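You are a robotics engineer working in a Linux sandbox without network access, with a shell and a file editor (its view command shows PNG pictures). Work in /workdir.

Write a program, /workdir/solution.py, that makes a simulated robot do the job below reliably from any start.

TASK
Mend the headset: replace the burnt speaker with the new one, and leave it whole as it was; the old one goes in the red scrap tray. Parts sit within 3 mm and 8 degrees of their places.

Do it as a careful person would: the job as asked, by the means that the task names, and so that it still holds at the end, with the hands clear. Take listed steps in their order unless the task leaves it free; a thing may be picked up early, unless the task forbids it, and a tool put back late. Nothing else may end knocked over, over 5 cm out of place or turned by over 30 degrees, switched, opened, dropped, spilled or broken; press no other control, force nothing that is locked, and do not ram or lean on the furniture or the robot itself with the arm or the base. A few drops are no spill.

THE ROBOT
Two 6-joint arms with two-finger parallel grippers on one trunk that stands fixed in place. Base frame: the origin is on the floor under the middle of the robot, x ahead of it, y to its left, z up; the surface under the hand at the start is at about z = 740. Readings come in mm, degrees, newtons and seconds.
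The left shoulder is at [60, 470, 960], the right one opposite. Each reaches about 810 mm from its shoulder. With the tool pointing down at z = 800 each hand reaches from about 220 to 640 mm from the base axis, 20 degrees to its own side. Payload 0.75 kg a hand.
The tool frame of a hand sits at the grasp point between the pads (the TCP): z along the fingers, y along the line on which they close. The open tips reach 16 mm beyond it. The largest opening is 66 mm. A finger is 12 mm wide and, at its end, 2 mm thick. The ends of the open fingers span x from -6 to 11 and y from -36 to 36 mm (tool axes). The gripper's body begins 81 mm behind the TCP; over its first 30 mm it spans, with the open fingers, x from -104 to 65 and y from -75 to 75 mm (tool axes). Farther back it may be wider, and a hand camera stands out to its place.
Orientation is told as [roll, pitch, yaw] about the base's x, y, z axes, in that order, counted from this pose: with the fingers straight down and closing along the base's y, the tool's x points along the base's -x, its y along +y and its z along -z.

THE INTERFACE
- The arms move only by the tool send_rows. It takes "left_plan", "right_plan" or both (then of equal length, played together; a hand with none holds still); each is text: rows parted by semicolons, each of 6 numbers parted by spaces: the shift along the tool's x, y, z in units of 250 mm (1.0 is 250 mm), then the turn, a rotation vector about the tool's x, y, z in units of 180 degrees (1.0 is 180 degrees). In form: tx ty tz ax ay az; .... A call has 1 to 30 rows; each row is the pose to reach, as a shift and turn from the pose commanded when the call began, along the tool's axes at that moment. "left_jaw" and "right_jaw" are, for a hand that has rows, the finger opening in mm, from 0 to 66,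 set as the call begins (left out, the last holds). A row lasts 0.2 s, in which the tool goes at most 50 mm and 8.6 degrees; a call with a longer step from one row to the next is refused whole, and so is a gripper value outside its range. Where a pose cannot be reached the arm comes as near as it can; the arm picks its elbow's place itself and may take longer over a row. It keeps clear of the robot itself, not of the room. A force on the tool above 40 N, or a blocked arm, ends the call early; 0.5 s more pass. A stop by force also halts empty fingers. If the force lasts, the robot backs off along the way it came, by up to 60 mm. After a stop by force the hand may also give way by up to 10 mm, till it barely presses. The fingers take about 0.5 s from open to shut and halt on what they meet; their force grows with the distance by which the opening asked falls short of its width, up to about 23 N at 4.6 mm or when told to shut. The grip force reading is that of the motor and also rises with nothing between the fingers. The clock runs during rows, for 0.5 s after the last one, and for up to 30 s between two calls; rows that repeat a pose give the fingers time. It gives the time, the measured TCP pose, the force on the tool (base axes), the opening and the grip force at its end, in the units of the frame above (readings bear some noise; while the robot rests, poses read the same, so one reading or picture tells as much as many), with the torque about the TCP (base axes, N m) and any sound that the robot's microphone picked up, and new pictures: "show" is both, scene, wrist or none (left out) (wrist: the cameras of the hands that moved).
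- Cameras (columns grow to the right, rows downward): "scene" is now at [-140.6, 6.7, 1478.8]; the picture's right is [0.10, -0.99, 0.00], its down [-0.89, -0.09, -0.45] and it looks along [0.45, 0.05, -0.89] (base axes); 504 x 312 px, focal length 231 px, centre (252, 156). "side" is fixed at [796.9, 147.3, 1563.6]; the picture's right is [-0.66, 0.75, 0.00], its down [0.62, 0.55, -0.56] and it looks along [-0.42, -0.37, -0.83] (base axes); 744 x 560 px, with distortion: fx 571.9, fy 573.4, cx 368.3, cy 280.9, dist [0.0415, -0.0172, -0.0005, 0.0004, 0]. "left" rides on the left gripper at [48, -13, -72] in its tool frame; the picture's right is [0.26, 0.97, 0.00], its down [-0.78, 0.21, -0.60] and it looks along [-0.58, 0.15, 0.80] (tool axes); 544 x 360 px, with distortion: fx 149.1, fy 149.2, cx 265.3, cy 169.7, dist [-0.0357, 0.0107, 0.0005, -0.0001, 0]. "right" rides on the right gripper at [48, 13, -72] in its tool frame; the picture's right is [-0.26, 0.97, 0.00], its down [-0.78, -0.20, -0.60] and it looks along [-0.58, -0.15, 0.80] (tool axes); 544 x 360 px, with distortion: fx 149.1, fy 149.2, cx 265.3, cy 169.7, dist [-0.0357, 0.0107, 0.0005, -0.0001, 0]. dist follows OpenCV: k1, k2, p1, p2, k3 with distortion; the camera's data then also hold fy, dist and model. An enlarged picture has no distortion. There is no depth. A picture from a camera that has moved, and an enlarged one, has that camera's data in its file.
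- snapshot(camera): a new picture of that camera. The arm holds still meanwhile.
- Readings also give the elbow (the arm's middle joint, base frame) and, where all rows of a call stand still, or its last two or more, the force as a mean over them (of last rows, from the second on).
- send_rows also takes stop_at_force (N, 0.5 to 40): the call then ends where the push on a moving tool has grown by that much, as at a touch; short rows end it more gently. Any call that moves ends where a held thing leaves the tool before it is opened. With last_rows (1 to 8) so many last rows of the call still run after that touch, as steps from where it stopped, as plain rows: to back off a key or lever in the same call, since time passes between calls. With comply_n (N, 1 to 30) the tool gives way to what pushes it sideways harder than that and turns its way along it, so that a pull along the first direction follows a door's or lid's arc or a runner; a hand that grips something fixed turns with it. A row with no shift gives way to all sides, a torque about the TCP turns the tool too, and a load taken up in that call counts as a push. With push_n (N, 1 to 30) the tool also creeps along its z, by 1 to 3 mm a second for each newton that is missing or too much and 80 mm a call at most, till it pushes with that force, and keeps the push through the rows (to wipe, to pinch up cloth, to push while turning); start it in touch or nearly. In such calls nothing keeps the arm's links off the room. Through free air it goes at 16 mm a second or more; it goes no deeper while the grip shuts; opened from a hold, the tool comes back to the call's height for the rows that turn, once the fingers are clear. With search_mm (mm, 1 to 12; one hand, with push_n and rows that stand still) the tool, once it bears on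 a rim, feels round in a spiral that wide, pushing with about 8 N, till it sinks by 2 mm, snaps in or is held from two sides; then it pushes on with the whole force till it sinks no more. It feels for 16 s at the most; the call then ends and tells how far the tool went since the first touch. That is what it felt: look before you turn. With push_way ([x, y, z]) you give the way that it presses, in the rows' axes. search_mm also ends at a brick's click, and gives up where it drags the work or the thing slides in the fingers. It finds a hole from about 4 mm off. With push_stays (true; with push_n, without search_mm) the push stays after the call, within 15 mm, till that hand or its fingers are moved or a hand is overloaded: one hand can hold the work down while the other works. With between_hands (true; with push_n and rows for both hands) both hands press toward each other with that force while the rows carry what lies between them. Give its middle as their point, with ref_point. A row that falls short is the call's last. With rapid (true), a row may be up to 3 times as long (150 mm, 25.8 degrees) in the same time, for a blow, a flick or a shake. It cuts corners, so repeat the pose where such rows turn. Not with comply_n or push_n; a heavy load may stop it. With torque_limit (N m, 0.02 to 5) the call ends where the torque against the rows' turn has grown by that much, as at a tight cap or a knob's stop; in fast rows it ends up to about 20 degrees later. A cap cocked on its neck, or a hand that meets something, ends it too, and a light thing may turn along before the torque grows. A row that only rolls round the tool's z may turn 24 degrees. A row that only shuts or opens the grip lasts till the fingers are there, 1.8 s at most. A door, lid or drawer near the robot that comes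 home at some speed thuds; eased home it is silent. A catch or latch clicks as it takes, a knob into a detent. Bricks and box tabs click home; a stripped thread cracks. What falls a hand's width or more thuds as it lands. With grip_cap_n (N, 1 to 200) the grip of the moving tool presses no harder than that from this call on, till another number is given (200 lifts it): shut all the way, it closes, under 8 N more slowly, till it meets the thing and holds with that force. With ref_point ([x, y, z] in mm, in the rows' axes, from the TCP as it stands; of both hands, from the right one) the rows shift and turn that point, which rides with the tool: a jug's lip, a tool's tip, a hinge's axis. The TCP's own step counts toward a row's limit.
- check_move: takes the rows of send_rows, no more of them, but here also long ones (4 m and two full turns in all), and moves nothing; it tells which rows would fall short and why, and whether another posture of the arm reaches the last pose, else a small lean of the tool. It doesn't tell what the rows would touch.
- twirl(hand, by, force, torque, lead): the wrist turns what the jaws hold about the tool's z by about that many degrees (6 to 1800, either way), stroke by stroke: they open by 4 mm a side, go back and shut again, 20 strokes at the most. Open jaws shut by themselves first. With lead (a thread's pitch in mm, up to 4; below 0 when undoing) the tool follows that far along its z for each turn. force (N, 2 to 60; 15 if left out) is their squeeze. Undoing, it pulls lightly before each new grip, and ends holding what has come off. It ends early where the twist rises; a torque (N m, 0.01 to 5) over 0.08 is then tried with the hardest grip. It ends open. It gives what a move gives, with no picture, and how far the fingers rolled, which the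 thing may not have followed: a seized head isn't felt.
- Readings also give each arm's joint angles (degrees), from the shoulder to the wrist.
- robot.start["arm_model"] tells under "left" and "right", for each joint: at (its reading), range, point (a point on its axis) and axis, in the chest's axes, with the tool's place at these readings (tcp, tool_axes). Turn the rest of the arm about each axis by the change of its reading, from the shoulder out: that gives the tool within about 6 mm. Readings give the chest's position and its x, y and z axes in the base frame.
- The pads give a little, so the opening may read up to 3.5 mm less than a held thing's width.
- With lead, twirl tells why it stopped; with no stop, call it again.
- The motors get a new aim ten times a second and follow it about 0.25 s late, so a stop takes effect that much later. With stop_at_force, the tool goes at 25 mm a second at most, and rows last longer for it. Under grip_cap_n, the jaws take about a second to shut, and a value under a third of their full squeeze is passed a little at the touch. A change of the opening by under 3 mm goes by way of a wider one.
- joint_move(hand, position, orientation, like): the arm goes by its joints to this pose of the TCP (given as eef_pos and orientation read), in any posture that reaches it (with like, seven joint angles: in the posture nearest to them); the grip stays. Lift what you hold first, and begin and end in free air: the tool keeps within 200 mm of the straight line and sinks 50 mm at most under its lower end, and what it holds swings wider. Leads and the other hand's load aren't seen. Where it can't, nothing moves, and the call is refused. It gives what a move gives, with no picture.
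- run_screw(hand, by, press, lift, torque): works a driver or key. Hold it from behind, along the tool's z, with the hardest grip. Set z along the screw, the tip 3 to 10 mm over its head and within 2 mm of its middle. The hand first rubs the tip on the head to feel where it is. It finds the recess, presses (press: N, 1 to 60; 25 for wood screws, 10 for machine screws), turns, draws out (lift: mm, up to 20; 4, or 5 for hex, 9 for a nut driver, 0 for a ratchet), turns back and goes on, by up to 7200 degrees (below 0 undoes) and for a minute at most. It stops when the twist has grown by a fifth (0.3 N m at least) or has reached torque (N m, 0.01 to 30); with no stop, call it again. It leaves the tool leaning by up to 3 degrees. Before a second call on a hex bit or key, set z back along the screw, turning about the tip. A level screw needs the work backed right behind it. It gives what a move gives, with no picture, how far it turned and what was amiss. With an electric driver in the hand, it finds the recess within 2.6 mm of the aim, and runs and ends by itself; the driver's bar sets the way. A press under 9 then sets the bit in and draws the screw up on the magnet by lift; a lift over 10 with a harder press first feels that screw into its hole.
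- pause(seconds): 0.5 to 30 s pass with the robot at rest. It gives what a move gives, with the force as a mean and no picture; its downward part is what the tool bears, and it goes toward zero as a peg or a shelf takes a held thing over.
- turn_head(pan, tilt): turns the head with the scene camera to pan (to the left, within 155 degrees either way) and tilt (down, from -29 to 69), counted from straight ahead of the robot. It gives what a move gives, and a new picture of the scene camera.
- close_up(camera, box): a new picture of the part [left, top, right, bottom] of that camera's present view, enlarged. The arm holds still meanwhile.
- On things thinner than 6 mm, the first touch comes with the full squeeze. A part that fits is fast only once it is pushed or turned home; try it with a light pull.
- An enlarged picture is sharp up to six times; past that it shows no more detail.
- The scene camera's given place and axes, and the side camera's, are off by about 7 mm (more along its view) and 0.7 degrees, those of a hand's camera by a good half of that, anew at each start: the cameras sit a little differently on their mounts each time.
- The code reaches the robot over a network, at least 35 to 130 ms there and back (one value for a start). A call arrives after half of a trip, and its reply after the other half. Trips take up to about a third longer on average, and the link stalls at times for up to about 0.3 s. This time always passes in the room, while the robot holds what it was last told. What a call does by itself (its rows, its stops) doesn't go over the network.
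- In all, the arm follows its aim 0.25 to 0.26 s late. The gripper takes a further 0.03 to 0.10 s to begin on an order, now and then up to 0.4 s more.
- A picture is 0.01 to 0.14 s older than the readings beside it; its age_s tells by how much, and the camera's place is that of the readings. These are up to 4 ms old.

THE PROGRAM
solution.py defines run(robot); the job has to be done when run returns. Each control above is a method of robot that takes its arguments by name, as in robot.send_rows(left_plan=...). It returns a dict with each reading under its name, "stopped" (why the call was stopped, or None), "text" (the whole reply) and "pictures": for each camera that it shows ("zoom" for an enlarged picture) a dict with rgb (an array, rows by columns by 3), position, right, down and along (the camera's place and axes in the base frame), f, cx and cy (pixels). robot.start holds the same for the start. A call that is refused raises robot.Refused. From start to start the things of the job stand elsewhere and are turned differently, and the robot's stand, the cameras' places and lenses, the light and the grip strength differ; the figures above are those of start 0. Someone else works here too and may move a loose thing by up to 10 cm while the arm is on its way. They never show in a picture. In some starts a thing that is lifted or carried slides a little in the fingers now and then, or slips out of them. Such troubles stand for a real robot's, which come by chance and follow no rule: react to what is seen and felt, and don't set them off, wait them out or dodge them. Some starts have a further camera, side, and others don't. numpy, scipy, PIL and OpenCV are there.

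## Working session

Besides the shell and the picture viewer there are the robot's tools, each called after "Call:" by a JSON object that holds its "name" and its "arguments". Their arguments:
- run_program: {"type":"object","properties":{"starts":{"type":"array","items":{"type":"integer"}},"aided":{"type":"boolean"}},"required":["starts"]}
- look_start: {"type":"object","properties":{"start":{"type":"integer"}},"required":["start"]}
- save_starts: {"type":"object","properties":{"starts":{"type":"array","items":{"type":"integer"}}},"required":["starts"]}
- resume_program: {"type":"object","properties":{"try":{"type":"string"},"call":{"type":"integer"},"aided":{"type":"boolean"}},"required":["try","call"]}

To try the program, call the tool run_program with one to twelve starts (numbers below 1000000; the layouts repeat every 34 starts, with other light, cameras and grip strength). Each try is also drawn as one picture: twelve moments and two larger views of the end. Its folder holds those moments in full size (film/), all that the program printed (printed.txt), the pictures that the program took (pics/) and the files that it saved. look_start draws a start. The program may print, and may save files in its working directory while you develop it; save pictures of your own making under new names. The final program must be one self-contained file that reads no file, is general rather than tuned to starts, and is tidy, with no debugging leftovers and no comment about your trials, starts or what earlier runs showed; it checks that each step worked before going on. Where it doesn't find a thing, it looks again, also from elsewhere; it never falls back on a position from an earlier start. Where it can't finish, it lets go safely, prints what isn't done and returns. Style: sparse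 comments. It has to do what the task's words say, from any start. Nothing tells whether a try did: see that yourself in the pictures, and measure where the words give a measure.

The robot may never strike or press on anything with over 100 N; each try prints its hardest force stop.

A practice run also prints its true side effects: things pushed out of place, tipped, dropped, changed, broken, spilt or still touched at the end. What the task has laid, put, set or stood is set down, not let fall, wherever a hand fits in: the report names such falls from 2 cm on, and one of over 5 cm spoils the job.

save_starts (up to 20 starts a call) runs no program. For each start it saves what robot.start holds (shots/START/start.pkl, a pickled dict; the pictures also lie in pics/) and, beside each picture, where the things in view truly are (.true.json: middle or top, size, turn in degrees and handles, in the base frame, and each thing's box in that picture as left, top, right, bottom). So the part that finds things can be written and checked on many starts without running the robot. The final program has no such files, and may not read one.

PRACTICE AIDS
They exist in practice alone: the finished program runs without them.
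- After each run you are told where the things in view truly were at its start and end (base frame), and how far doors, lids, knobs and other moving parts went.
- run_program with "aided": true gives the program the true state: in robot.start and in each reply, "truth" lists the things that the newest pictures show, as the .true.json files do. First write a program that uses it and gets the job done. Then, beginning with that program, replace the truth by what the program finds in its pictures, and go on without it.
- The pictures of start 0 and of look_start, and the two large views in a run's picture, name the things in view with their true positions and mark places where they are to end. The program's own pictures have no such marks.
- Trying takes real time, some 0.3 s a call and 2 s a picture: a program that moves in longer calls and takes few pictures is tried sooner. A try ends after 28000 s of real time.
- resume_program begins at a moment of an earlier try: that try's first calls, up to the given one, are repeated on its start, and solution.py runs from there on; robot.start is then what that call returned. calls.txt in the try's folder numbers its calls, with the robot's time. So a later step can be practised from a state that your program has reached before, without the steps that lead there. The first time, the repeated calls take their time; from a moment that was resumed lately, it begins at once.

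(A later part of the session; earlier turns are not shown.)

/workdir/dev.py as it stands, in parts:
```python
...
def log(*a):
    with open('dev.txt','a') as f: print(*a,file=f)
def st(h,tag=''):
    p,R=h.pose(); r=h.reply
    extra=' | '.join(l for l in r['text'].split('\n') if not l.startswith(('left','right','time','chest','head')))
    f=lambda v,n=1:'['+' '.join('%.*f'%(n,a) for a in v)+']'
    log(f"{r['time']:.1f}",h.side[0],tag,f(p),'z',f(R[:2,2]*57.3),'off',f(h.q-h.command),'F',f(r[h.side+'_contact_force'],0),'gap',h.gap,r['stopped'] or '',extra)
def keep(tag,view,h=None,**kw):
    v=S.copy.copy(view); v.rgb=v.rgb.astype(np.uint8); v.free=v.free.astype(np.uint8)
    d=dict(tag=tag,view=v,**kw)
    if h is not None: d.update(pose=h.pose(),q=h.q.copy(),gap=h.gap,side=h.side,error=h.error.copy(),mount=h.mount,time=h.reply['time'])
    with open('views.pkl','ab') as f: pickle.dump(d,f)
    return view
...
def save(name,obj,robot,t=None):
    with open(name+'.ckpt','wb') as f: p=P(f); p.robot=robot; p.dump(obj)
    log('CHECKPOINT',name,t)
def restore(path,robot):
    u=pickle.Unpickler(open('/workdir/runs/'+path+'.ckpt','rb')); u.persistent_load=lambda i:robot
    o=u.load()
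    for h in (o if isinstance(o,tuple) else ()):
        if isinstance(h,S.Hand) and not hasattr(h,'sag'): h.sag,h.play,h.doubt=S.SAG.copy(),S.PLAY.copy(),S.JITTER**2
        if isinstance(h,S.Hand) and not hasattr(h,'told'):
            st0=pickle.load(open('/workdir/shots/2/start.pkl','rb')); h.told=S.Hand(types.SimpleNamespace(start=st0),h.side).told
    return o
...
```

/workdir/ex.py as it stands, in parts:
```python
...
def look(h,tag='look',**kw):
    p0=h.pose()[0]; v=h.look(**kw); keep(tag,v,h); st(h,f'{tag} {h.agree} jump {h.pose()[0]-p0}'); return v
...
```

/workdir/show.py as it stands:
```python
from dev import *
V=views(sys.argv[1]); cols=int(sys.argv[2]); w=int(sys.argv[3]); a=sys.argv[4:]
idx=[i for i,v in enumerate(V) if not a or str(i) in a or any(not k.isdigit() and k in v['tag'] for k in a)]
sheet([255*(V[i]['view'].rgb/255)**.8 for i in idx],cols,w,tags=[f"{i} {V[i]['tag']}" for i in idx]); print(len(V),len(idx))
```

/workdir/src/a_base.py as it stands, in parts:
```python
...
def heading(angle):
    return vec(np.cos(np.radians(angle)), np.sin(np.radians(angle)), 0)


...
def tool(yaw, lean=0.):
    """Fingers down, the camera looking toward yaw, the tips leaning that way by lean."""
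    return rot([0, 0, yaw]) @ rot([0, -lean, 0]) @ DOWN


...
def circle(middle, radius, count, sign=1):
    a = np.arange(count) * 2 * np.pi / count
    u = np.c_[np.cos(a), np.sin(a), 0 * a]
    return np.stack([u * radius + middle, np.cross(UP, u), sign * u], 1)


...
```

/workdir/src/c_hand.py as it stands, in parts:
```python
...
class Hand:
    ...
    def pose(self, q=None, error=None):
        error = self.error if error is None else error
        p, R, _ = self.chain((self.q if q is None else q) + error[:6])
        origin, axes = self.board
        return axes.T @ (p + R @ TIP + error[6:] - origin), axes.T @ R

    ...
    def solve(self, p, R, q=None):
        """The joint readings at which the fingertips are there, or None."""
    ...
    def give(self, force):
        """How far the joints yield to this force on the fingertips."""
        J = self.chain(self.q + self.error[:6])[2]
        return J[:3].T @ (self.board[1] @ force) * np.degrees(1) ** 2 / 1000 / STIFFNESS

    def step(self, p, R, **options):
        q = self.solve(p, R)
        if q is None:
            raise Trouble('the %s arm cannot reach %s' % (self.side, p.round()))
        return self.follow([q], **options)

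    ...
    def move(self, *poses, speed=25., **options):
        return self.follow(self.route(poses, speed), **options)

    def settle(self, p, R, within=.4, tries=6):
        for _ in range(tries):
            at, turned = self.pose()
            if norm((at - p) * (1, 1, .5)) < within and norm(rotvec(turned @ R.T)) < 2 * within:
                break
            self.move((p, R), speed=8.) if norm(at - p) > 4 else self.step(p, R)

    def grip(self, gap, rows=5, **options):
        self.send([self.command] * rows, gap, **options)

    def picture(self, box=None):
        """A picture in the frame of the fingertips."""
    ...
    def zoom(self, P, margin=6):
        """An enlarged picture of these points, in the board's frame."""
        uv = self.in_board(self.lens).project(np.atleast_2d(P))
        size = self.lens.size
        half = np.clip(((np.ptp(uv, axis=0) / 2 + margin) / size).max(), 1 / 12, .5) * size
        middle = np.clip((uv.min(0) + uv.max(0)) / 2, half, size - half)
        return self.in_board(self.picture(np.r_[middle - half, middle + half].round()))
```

```bash
cd /workdir; cut -c1-220 runs/022_start2/dev.txt | sed 's/  */ /g'; python3 show.py runs/022_start2 3 540 hand hole plate rack in
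```

```text
136.9 l look (159, 219) jump [ 0.24 -0.41 0.22] [-23.2 20.8 795.9] z [0.7 -1.0] off [-0.2 2.2 0.8 0.0 -0.2 -0.1] F [2 -2 -1] gap 7.5 heard: pop
 T blue speaker plate [ 0. 1. 776.] [78.0, 78.0, 12.0] yaw -90.0 tilt 1 [769.0, 783.0]
 T white pin [ 23. -23. 772.] [9.0, 9.0, 19.0] yaw -90.0 tilt 1 [762.0, 782.0]
 T white pin [-22. 21. 793.] [9.0, 9.0, 19.0] yaw -88.0 tilt 2 [784.0, 803.0]
 T white pin [-23. -23. 772.] [9.0, 9.0, 19.0] yaw -90.0 tilt 1 [763.0, 782.0]
138.7 l look (155, 216) jump [-0.43 0.16 0.05] [-37.2 36.2 799.2] z [0.0 -0.1] off [-0.1 2.4 -0.2 -0.0 0.1 -0.1] F [4 -5 -1] gap 8.0 
 T blue speaker plate [ 0. 1. 775.] [78.0, 78.0, 12.0] yaw -90.0 tilt 1 [769.0, 782.0]
 T white pin [ 23. -23. 771.] [9.0, 9.0, 19.0] yaw -90.0 tilt 1 [762.0, 781.0]
 T white pin [-36. 36. 797.] [9.0, 9.0, 19.0] yaw -88.0 tilt 3 [787.0, 807.0]
 T white pin [-23. -22. 771.] [9.0, 9.0, 19.0] yaw -90.0 tilt 1 [762.0, 781.0]
142.1 l look (89, 117) jump [0.43 1.8 0.8 ] [122.2 186.6 796.5] z [0.0 -0.1] off [0.1 0.6 0.7 0.0 -0.3 0.2] F [-5 2 1] gap 8.0 
147.0 l look (95, 120) jump [ 0.09 -0.06 -0.5 ] [134.5 176.2 780.5] z [-0.1 0.1] off [0.1 2.6 -0.2 -0.0 0.2 -0.1] F [5 -3 -1] gap 8.0 
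 T white pin [135. 176. 777.] [9.0, 9.0, 19.0] yaw -51.0 tilt 3 [767.0, 787.0]
 T white pin [-23. -22. 771.] [9.0, 9.0, 19.0] yaw -90.0 tilt 1 [762.0, 781.0]
CHECKPOINT a 147.0
148.1 l down [134.6 176.3 780.6] z [-0.1 0.1] off [0.0 2.5 -0.3 -0.1 0.3 -0.1] F [5 -4 -0] gap 8.0 
148.8 l down [134.8 176.4 777.9] z [-0.1 0.1] off [0.0 0.7 -0.3 -0.0 0.2 -0.2] F [1 -0 1] gap 8.0 
149.6 l down [132.9 176.1 776.9] z [-0.3 0.3] off [-0.1 2.5 -0.2 -0.1 0.5 -0.0] F [4 -1 -2] gap 8.0 
150.3 l down [132.7 175.7 776.4] z [-0.4 0.2] off [0.2 0.4 -0.1 0.0 0.5 0.3] F [-1 0 1] gap 8.0 
151.1 l down [133.0 176.7 773.5] z [-0.5 0.2] off [0.1 0.6 -0.2 0.0 0.5 0.3] F [-2 1 1] gap 8.0 
151.8 l down [133.7 176.8 773.0] z [-0.3 0.1] off [0.0 0.5 -0.2 0.0 0.5 0.3] F [1 -1 1] gap 8.0 
152.6 l down [133.1 177.1 770.0] z [-0.5 0.2] off [-0.3 0.6 -0.3 0.0 0.6 -0.1] F [-1 2 2] gap 8.0 
153.3 l down [133.7 176.7 769.7] z [-0.3 0.1] off [-0.3 0.7 -0.3 0.2 0.5 -0.6] F [-1 1 2] gap 8.0 
154.3 l down [133.8 177.1 767.1] z [-0.2 0.1] off [-0.3 0.4 0.2 0.1 0.0 -0.5] F [0 -1 1] gap 8.0 
155.2 l down [133.6 176.8 765.9] z [-0.2 0.4] off [-0.2 0.5 0.8 -0.2 0.4 -0.1] F [-7 4 4] gap 8.0 
 T white pin [134. 177. 763.] [9.0, 9.0, 19.0] yaw -51.0 tilt 4 [753.0, 773.0]
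 T white pin [-23. -23. 771.] [9.0, 9.0, 19.0] yaw -90.0 tilt 1 [762.0, 781.0]
159.1 l look (100, 125) jump [-0.15 -0.01 0.59] [135.3 174.4 806.3] z [0.1 -0.2] off [0.2 2.6 0.1 0.0 0.2 -0.0] F [1 -0 -2] gap 17.8 
 T blue speaker plate [ 0. 1. 775.] [78.0, 78.0, 12.0] yaw -90.0 tilt 1 [769.0, 782.0]
 T white pin [ 24. 24. 772.] [9.0, 9.0, 19.0] yaw -90.0 tilt 1 [762.0, 781.0]
 T white pin [134. 177. 762.] [9.0, 9.0, 19.0] yaw -51.0 tilt 0 [753.0, 772.0]
 T white pin [-23. -23. 771.] [9.0, 9.0, 19.0] yaw -90.0 tilt 1 [762.0, 781.0]
CHECKPOINT b 159.1
14 9
```

View /workdir/pics/m1.png

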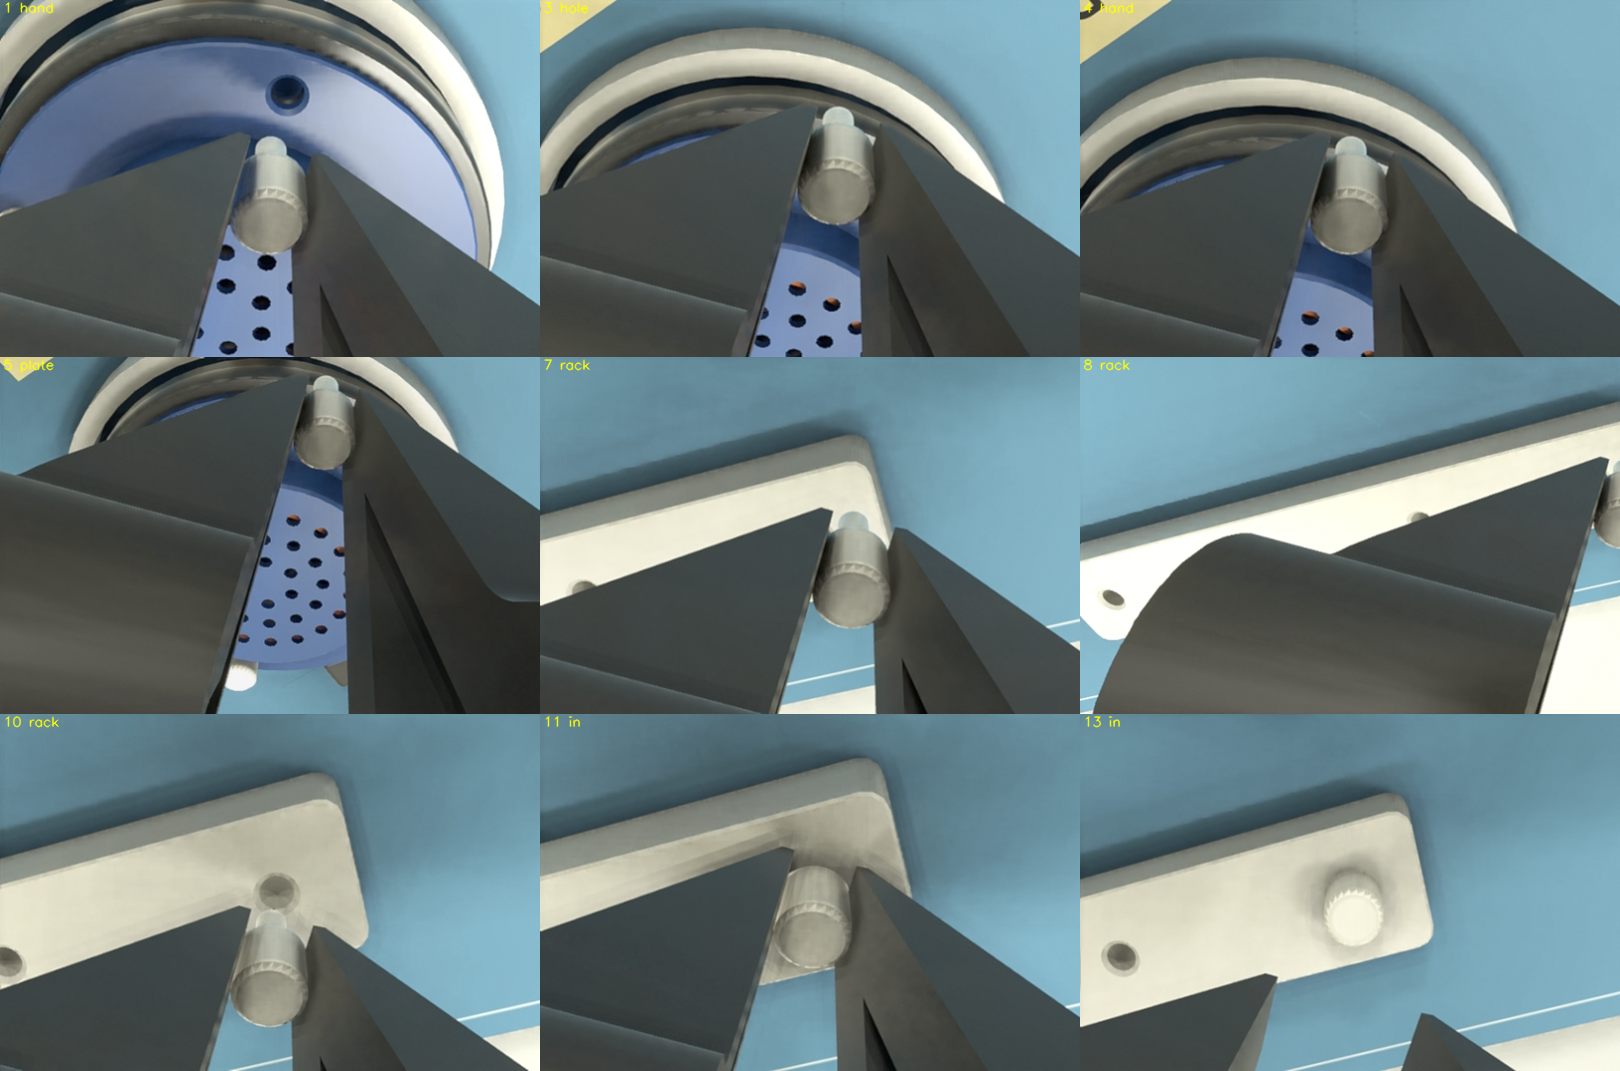

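```bash
cd /workdir
tail -3 runs/022_start2/calls.txt
cat > solution.py <<'E'
import sys; sys.path.insert(0,'/workdir')
from ex import *
def run(robot):
    L,R,C=restore('022_start2/b',robot); h=L
    for az,yaw,lean,out,hole in ((45,45,0,1.5,136),(225,45,0,1.5,96),(315,-45,18,4,56)):
        T=tool(yaw,lean); A=heading(az)*32.5+(0,.5,0); g=A+heading(az)*out
        h.move((h.pose()[0]*(1,1,0)+UP*815,h.pose()[1]),(g+UP*815,T),(g+UP*795,T),jaw=18); look(h)
        keep('plate',h.zoom(circle(UP*774,42,12)[:,0]),h); keep('pin',h.zoom(A+UP*777),h); tr(robot,C,['plate'])
        h.settle(g+UP*786,T); h.move((g+UP*775.5,T),speed=3); st(h,'at')
        h.grip(0,grip_cap_n=15); st(h,'grip'); keep('grip',h.zoom(h.pose()[0]),h)
        pull(h); tr(robot,C,['plate','pin']); keep('hand',h.zoom(h.pose()[0]),h)
        H=vec(134.4,hole,763.3); T=tool(-40,lean); H=H+heading(-40)*(out if az!=225 else -out)
        h.move((h.pose()[0]*(1,1,0)+UP*812,h.pose()[1]),(vec(50,60,812),T))
        if h.solve(H+UP*22,T) is None: H=vec(110,130+az/10,751); log('no reach')
        h.move((H+UP*40,T),(H+UP*22,T)); look(h); h.settle(H+UP*17,T); keep('rack',h.zoom(H),h)
        h.move((H+UP*4,T),speed=2,free=False); st(h,'in'); h.grip(18); h.move((H+UP*30,T),speed=8); tr(robot,C,['pin'])
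    save('a',(L,R,C),robot,h.reply['time'])
E
cat >> ex.py <<'E'
def tr(robot,C,names,cam='left'):
    log('   T',' | '.join('%s %s t%s y%s'%(t['name'].split()[-1],np.array(t['centre'])-C,t.get('tilt'),t.get('yaw')) for t in robot.snapshot(camera=cam)['truth'] if 'centre' in t and any(n in t['name'] for n in names)))
def pull(h,limit=22,quiet=False):
    p0,T=h.pose(); f=0
    for k in range(30):
        z=h.pose()[0][2]; p=p0.copy(); p[2]=z+1.5
        h.step(p,T,free=False,load=h.give(-UP*f))
        if not quiet: st(h,'pull %.1f'%f)
        f=max(0,f+.6*(p[2]-h.pose()[0][2]))
        if 'pop' in h.reply['text'] or h.pose()[0][2]>p0[2]+limit: break
E
```

```text
191 159.1 s snapshot
192 159.3 s close_up
193 159.4 s snapshot
```

```bash
cd /workdir && ls && cat solution.py && cat ex.py && cat dev.py && cat show.py && wc -l src/*
```

```text
__pycache__
an1.py
an10.py
an11.py
an2.py
an3.py
an4.py
an5.py
an6.py
an7.py
an8.py
an9.py
cam.py
dev.py
ex.py
kin.py
lib0.py
mont.py
mounts008.pkl
pics
plot.py
runs
shots
show.py
showlog.py
solution.py
src
start0
t1.py
tools_list.py
views008.pkl
vis.py
import sys; sys.path.insert(0,'/workdir')
from ex import *
def run(robot):
    L,R,C=restore('022_start2/b',robot); h=L
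    for az,yaw,lean,out,hole in ((45,45,0,1.5,136),(225,45,0,1.5,96),(315,-45,18,4,56)):
        T=tool(yaw,lean); A=heading(az)*32.5+(0,.5,0); g=A+heading(az)*out
        h.move((h.pose()[0]*(1,1,0)+UP*815,h.pose()[1]),(g+UP*815,T),(g+UP*795,T),jaw=18); look(h)
        keep('plate',h.zoom(circle(UP*774,42,12)[:,0]),h); keep('pin',h.zoom(A+UP*777),h); tr(robot,C,['plate'])
        h.settle(g+UP*786,T); h.move((g+UP*775.5,T),speed=3); st(h,'at')
        h.grip(0,grip_cap_n=15); st(h,'grip'); keep('grip',h.zoom(h.pose()[0]),h)
        pull(h); tr(robot,C,['plate','pin']); keep('hand',h.zoom(h.pose()[0]),h)
        H=vec(134.4,hole,763.3); T=tool(-40,lean); H=H+heading(-40)*(out if az!=225 else -out)
        h.move((h.pose()[0]*(1,1,0)+UP*812,h.pose()[1]),(vec(50,60,812),T))
        if h.solve(H+UP*22,T) is None: H=vec(110,130+az/10,751); log('no reach')
        h.move((H+UP*40,T),(H+UP*22,T)); look(h); h.settle(H+UP*17,T); keep('rack',h.zoom(H),h)
        h.move((H+UP*4,T),speed=2,free=False); st(h,'in'); h.grip(18); h.move((H+UP*30,T),speed=8); tr(robot,C,['pin'])
    save('a',(L,R,C),robot,h.reply['time'])
import sys; sys.path.insert(0,'/workdir')
from dev import *
from S import *
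def setup(robot):
    L,R=Hand(robot,'left'),Hand(robot,'right')
    for h,s in ((L,1),(R,-1)):
        h.jump(h.solve(vec(300,s*400,950),tool(-s*15)))
    v=View(robot.turn_head(pan=0,tilt=52)['pictures']['scene'])
    o,A,_=find_board(v,np.random.default_rng(0))
    for h in (L,R): h.board=(o,A); log('calib',h.calibrate(),h.mount[0])
    return L,R
def look(h,tag='look',**kw):
    p0=h.pose()[0]; v=h.look(**kw); keep(tag,v,h); st(h,f'{tag} {h.agree} jump {h.pose()[0]-p0}'); return v
def cup(robot):
    return [np.array(t['centre'])*[1,1,0] for t in robot.start['truth'] if t['name']=='black ear pad'][0]
def tr(robot,C,names,cam='left'):
    log('   T',' | '.join('%s %s t%s y%s'%(t['name'].split()[-1],np.array(t['centre'])-C,t.get('tilt'),t.get('yaw')) for t in robot.snapshot(camera=cam)['truth'] if 'centre' in t and any(n in t['name'] for n in names)))
def pull(h,limit=22,quiet=False):
    p0,T=h.pose(); f=0
    for k in range(30):
        z=h.pose()[0][2]; p=p0.copy(); p[2]=z+1.5
        h.step(p,T,free=False,load=h.give(-UP*f))
        if not quiet: st(h,'pull %.1f'%f)
        f=max(0,f+.6*(p[2]-h.pose()[0][2]))
        if 'pop' in h.reply['text'] or h.pose()[0][2]>p0[2]+limit: break
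"""dev helpers: exec the src parts into one namespace, log pictures, checkpoint."""
import glob,pickle,sys,types,os
import numpy as np
np.set_printoptions(precision=2,suppress=True,linewidth=220)
S=types.ModuleType('S'); sys.modules['S']=S
for f in sorted(glob.glob('/workdir/src/*.py')): exec(compile(open(f).read(),f,'exec'),S.__dict__)
LOG=[]
def log(*a):
    with open('dev.txt','a') as f: print(*a,file=f)
def st(h,tag=''):
    p,R=h.pose(); r=h.reply
    extra=' | '.join(l for l in r['text'].split('\n') if not l.startswith(('left','right','time','chest','head')))
    f=lambda v,n=1:'['+' '.join('%.*f'%(n,a) for a in v)+']'
    log(f"{r['time']:.1f}",h.side[0],tag,f(p),'z',f(R[:2,2]*57.3),'off',f(h.q-h.command),'F',f(r[h.side+'_contact_force'],0),'gap',h.gap,r['stopped'] or '',extra)
def keep(tag,view,h=None,**kw):
    v=S.copy.copy(view); v.rgb=v.rgb.astype(np.uint8); v.free=v.free.astype(np.uint8)
    d=dict(tag=tag,view=v,**kw)
    if h is not None: d.update(pose=h.pose(),q=h.q.copy(),gap=h.gap,side=h.side,error=h.error.copy(),mount=h.mount,time=h.reply['time'])
    with open('views.pkl','ab') as f: pickle.dump(d,f)
    return view
def views(run):
    out=[]
    with open(run+'/views.pkl','rb') as f:
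        while True:
            try: d=pickle.load(f)
            except EOFError: return out
            d['view'].rgb=d['view'].rgb.astype(np.float32); d['view'].free=d['view'].free.astype(np.float32); out.append(d)
class P(pickle.Pickler):
    def persistent_id(s,o): return 'robot' if o is s.robot else None
def save(name,obj,robot,t=None):
    with open(name+'.ckpt','wb') as f: p=P(f); p.robot=robot; p.dump(obj)
    log('CHECKPOINT',name,t)
def restore(path,robot):
    u=pickle.Unpickler(open('/workdir/runs/'+path+'.ckpt','rb')); u.persistent_load=lambda i:robot
    o=u.load()
    for h in (o if isinstance(o,tuple) else ()):
        if isinstance(h,S.Hand) and not hasattr(h,'sag'): h.sag,h.play,h.doubt=S.SAG.copy(),S.PLAY.copy(),S.JITTER**2
        if isinstance(h,S.Hand) and not hasattr(h,'told'):
            st0=pickle.load(open('/workdir/shots/2/start.pkl','rb')); h.told=S.Hand(types.SimpleNamespace(start=st0),h.side).told
    return o
def truth(reply,origin,names=None):
    for t in reply.get('truth') or []:
        if 'centre' in t and not any(k in t['name'] for k in ('shirt','basket','leaflet','board')) and (names is None or any(n in t['name'] for n in names)):
            log('   T',t['name'],np.array(t['centre'])-origin,t.get('size'),'yaw',t.get('yaw'),'tilt',t.get('tilt'),t.get('foot_top_z'))
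def draw(im,uv,col=(255,0,255),r=14):
    import cv2
    for u,v in np.reshape(uv,(-1,2)):
        if abs(u)<1e4 and abs(v)<1e4: cv2.circle(im,(int(u*16),int(v*16)),r,col,-1,cv2.LINE_AA,4)
def sheet(ims,cols=3,w=544,out='/workdir/pics/m1.png',tags=None):
    import cv2
    from PIL import Image
    h=int(w*360/544); ims=[cv2.resize(np.clip(i,0,255).astype(np.uint8),(w,h),interpolation=cv2.INTER_AREA) for i in ims]
    for k,i in enumerate(ims): cv2.putText(i,str(tags[k] if tags else k),(3,12),0,.45,(255,255,0),1,cv2.LINE_AA)
    while len(ims)%cols: ims.append(ims[0]*0)
    Image.fromarray(np.vstack([np.hstack(ims[i:i+cols]) for i in range(0,len(ims),cols)])).save(out)
from dev import *
V=views(sys.argv[1]); cols=int(sys.argv[2]); w=int(sys.argv[3]); a=sys.argv[4:]
idx=[i for i,v in enumerate(V) if not a or str(i) in a or any(not k.isdigit() and k in v['tag'] for k in a)]
sheet([255*(V[i]['view'].rgb/255)**.8 for i in idx],cols,w,tags=[f"{i} {V[i]['tag']}" for i in idx]); print(len(V),len(idx))
  204 src/a_base.py
   92 src/b_board.py
  285 src/c_hand.py
  581 total
```

```bash
cd /workdir && cat src/a_base.py src/b_board.py
```

```text
"""Mend a headset: open the dead cup, swap its speaker and build the cup up again.

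All places are in the board's frame (mm): the origin lies under the middle of the dead cup, x points to the
headband and z is the height over the floor. The hand cameras tell where the fingers truly are in that frame.
"""
import copy

import cv2
import numpy as np
from scipy.ndimage import gaussian_filter1d
from scipy.spatial.transform import Rotation

UP = np.array([0., 0., 1.])
DOWN = np.diag([-1., 1., -1.])
BOARD_Z = 751.
TABLE_Z = 740.


class Trouble(Exception):
    pass


# ---------------------------------------------------------------- geometry

def vec(*v):
    return np.array(v, float)


def norm(v):
    return float(np.linalg.norm(v))


def unit(v):
    return v / (np.linalg.norm(v, axis=-1, keepdims=True) + 1e-12)


def rot(degrees):
    return cv2.Rodrigues(np.radians(np.asarray(degrees, float)))[0]


def rotvec(R):
    return Rotation.from_matrix(R).as_rotvec(degrees=True)


def heading(angle):
    return vec(np.cos(np.radians(angle)), np.sin(np.radians(angle)), 0)


def bearing(v):
    return float(np.degrees(np.arctan2(v[1], v[0])))


def wrap(angle, period=360.):
    return (angle + period / 2) % period - period / 2


def angle_between(a, b):
    return float(np.degrees(np.arctan2(norm(np.cross(a, b)), a @ b)))


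def swing(a, b):
    """The least rotation that takes direction a to direction b."""
    return rot(unit(np.cross(a, b)) * angle_between(a, b))


def tool(yaw, lean=0.):
    """Fingers down, the camera looking toward yaw, the tips leaning that way by lean."""
    return rot([0, 0, yaw]) @ rot([0, -lean, 0]) @ DOWN


def orthonormal(M):
    u, _, v = np.linalg.svd(np.asarray(M, float))
    return u @ v


def jacobian(fun, x, step=1e-3):
    r = fun(x)
    return r, np.stack([(fun(x + d) - r) / step for d in np.eye(len(x)) * step], -1)


def robust_fit(fun, x, mean, info, scale, sigma=1., rounds=5):
    """Gauss-Newton with Cauchy weights and a Gaussian prior; gives the estimate and its information."""
    for _ in range(rounds):
        r, J = jacobian(fun, x)
        w = 1 / (1 + (r / scale) ** 2) / sigma ** 2
        H = J.T * w @ J + info
        x = x - np.linalg.solve(H, J.T * w @ r + info @ (x - mean))
    return x, H


# ---------------------------------------------------------------- pictures

class View:
    """A picture with its camera; p and R place the camera in whatever frame is in use."""

    def __init__(self, pic):
        self.rgb = np.asarray(pic['rgb'])[..., :3].astype(np.float32)
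        self.size = vec(self.rgb.shape[1], self.rgb.shape[0])
        self.f = vec(pic['f'], pic.get('fy', pic['f']))
        self.c = vec(pic['cx'], pic['cy'])
        self.dist = np.array(pic.get('dist', np.zeros(5)), float)
        self.p = np.array(pic['position'], float)
        self.R = orthonormal(np.transpose([pic['right'], pic['down'], pic['along']]))
        self.free = np.ones(self.rgb.shape[:2], np.float32)

    def at(self, p, R):
        other = copy.copy(self)
        other.p, other.R = p, R
        return other

    def pixel(self, c):
        depth = np.maximum(c[..., 2], np.hypot(c[..., 0], c[..., 1]) / 3 + 1e-6)
        x, y = c[..., 0] / depth, c[..., 1] / depth
        k1, k2, p1, p2, k3 = self.dist
        r = x * x + y * y
        g = 1 + r * (k1 + r * (k2 + r * k3))
        u = x * g + 2 * p1 * x * y + p2 * (r + 2 * x * x)
        v = y * g + p1 * (r + 2 * y * y) + 2 * p2 * x * y
        return np.stack([u, v], -1) * self.f + self.c

    def project(self, P):
        return self.pixel((P - self.p) @ self.R)

    def rays(self, uv):
        K = np.array([[self.f[0], 0, self.c[0]], [0, self.f[1], self.c[1]], [0, 0, 1]])
        xy = cv2.undistortPoints(np.array(uv, float).reshape(-1, 1, 2), K, self.dist).reshape(-1, 2)
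        return unit(np.c_[xy, np.ones(len(xy))] @ self.R.T)

    def on_plane(self, uv, z):
        d = self.rays(uv)
        return self.p + d * ((z - self.p[2]) / d[:, 2])[:, None]

    def shows(self, uv):
        return (sample(self.free, uv) > .99) & (uv > 3).all(-1) & (uv < self.size - 4).all(-1)

    def cover(self, points, margin=2):
        """Mark the outline of these points as hidden."""
        hull = cv2.convexHull(self.project(points).round().astype(np.int32))
        cv2.fillConvexPoly(self.free, hull, 0)
        cv2.polylines(self.free, [hull], True, 0, 2 * margin + 1)

    def normals(self, edges):
        uv = self.project(edges[:, 0])
        along = self.project(edges[:, 0] + .1 * edges[:, 1]) - uv
        out = self.project(edges[:, 0] + .1 * edges[:, 2]) - uv
        n = unit(np.c_[along[:, 1], -along[:, 0]])
        return uv, n * np.where((n * out).sum(1) < 0, -1, 1)[:, None]


def sample(image, uv):
    xy = np.asarray(uv, np.float32).reshape(-1, 2)
    rows = -(-len(xy) // 4096)
    grid = np.resize(xy, (rows, min(len(xy), 4096), 2))
    out = cv2.remap(image, grid, None, cv2.INTER_LINEAR, borderMode=cv2.BORDER_REPLICATE)
    return out.reshape((-1,) + image.shape[2:])[:len(xy)].reshape(np.shape(uv)[:-1] + image.shape[2:])


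def find_steps(image, uv, n, span, blur=1.):
    """Where the image drops most along each normal, and by how much."""
    t = np.arange(-span - 3 * blur, span + 3 * blur + .01, .5)
    across = np.c_[-n[:, 1], n[:, 0]]
    line = uv[:, None] + n[:, None] * t[None, :, None]
    profile = sum(sample(image, line + k * across[:, None]) for k in (-1, 0, 1)) / 3
    drop = -gaussian_filter1d(profile, 2 * blur, axis=1, order=1, mode='nearest') * 5 * blur
    peak = np.zeros_like(drop)
    peak[:, 1:-1] = drop[:, 1:-1] * ((drop[:, 1:-1] >= drop[:, :-2]) & (drop[:, 1:-1] > drop[:, 2:]))
    peak = peak.clip(0) * (abs(t) <= span)
    k = (peak * np.exp(-.5 * (t / span) ** 2)).argmax(1).clip(1, len(t) - 2)
    i = np.arange(len(k))
    a, b, c = drop[i, k - 1], drop[i, k], drop[i, k + 1]
    shift = t[k] + (.25 * (a - c) / np.minimum(a - 2 * b + c, -1e-6)).clip(-.5, .5)
    return uv + n * shift[:, None], peak[i, k]


# Edges are arrays [point, direction along, direction out of the side where the image is higher].

def segment(a, b, out, count):
    a, b = vec(*a), vec(*b)
    t = (np.arange(count)[:, None] + .5) / count
    return np.stack(np.broadcast_arrays(a + (b - a) * t, unit(b - a), vec(*out)), 1)


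def rectangle(middle, size, yaw, counts, sign=1):
    R, parts = rot([0, 0, yaw]), []
    for k, count in enumerate(counts):
        out, along = R[:, k], R[:, 1 - k] * (size[1 - k] / 2 - 2)
        for s in (-1, 1):
            mid = vec(*middle) + s * out * size[k] / 2
            parts.append(segment(mid - along, mid + along, sign * s * out, count))
    return np.concatenate(parts)


def circle(middle, radius, count, sign=1):
    a = np.arange(count) * 2 * np.pi / count
    u = np.c_[np.cos(a), np.sin(a), 0 * a]
    return np.stack([u * radius + middle, np.cross(UP, u), sign * u], 1)


def blueness(rgb):
    return rgb[..., 2] - rgb[..., 0]


def is_board(rgb):
    return (blueness(rgb) > .2 * rgb[..., 2]) & (rgb[..., 2] > 40) & (rgb[..., 1] > rgb[..., 0])


# ---------------------------------------------------------------- the board

BOARD_MIDDLE = vec(29, -18, BOARD_Z)
BOARD_SIZE = vec(290, 600)
LABEL = vec(-65.94, -1.29, BOARD_Z + .2)
RACK = vec(134.4, 116.3, 763.3)
OTHER_CUP = vec(0, -138, 0)
BLUE_EDGES = np.concatenate([rectangle(BOARD_MIDDLE, BOARD_SIZE, 0, (100, 50)),
                             rectangle(LABEL, (17.5, 63), 1.92, (20, 6), -1)])
WHITE_EDGES = rectangle(RACK, (22.6, 143.6), 0, (40, 4))


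def match_board(view, span):
    """Pair the board's edges with the picture: their points, where they were seen, and the normals."""
    found = []
    for edges, image in ((BLUE_EDGES, blueness(view.rgb)), (WHITE_EDGES, view.rgb[..., 0].copy())):
        uv, n = view.normals(edges)
        seen, drop = find_steps(image, uv, n, span)
        inside, outside = sample(view.rgb, seen - 3 * n), sample(view.rgb, seen + 3 * n)
        ok = (drop > 12) & view.shows(uv) & view.shows(seen)
        if edges is BLUE_EDGES:
            ok &= is_board(inside) & (blueness(outside) < .5 * blueness(inside))
        else:
            ok &= (inside[:, 0] > 80) & (inside[:, 2] < 1.15 * inside[:, 0])
        found.append((edges[ok, 0], seen[ok], n[ok]))
    return [np.concatenate(part) for part in zip(*found)]


def fit_board(place, x, mean, info, spans):
    """Fit x so that the view place(x) shows the board; gives x, its information and how many edges agree."""
    for span in spans:
        P, seen, n = match_board(place(x), span)
        if len(P) < 12:
            return mean, info, 0

        def miss(y):
            return ((place(y).project(P) - seen) * n).sum(1)
        x, H = robust_fit(miss, x, mean, info, span / 5, max(.8, span / 3), 4)
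    return x, H, int((abs(miss(x)) < .6).sum())


def search_board(place, mean, cov, rng, tries=1500):
    """Like fit_board, from a poor guess."""
    view = place(mean)
    image = cv2.GaussianBlur(is_board(view.rgb).astype(np.float32), (0, 0), 3)
    edges = BLUE_EDGES[::2]
    uv, n = view.normals(edges)
    keep = view.shows(uv)
    if keep.sum() < 6:
        return mean, np.linalg.inv(cov), 0
    P, n = edges[keep, 0], n[keep]
    _, J = jacobian(lambda y: place(y).project(P), mean)
    steps = rng.multivariate_normal(0 * mean, cov, tries)
    steps[0] = 0
    uv = uv[keep] + np.einsum('pij,tj->tpi', J, steps)
    score = ((sample(image, uv - 5 * n) - sample(image, uv + 5 * n)) * view.shows(uv)).sum(1)
    fits = [fit_board(place, mean + steps[k], mean, np.linalg.inv(cov), (14, 9, 5, 3, 2))
            for k in np.argsort(-score)[:5]]
    return max(fits, key=lambda fit: fit[2])


def overhead(view, middle, half, z, scale=1.):
    """The plane at height z as seen from above, where it is seen, and the place of each of its pixels."""
    xs, ys = (np.arange(-h, h, 1 / scale) + m for h, m in zip(half, middle))
    P = np.stack(np.broadcast_arrays(xs[:, None], ys[None], z), -1)
    uv = view.project(P)
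    return sample(view.rgb, uv), view.shows(uv), P


def find_board(view, rng):
    """The board's frame in the robot's (origin, axes) from a head picture, or None."""
    rgb, seen, P = overhead(view, (450, 0), (450, 700), BOARD_Z, .5)
    blue = cv2.morphologyEx((is_board(rgb) & seen).astype(np.uint8), cv2.MORPH_OPEN, np.ones((3, 3)))
    count, labels, stats, _ = cv2.connectedComponentsWithStats(blue)
    best = None
    for k in 1 + np.argsort(-stats[1:, cv2.CC_STAT_AREA])[:2]:
        middle, size, yaw = cv2.minAreaRect(P[labels == k][:, :2].astype(np.float32))
        if max(size) < .6 * BOARD_SIZE[1]:
            continue
        for turn in (0, 180):
            R0 = rot([0, 0, yaw + turn + 90 * (size[0] > size[1])])
            p0 = vec(*middle, BOARD_Z) - R0 @ BOARD_MIDDLE

            def place(x):
                R = rot([0, 0, x[2]]) @ R0
                return view.at(R.T @ (view.p + x[3:6] - p0 - vec(x[0], x[1], 0)), R.T @ rot(x[6:]) @ view.R)
            x, _, agree = search_board(place, np.zeros(9), np.diag(vec(15, 15, 2, 5, 5, 5, .5, .5, .5) ** 2), rng)
            if agree > 120 and (best is None or agree > best[0]):
                best = agree, p0 + vec(x[0], x[1], 0), rot([0, 0, x[2]]) @ R0, place(x)
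    return best and best[1:]
```

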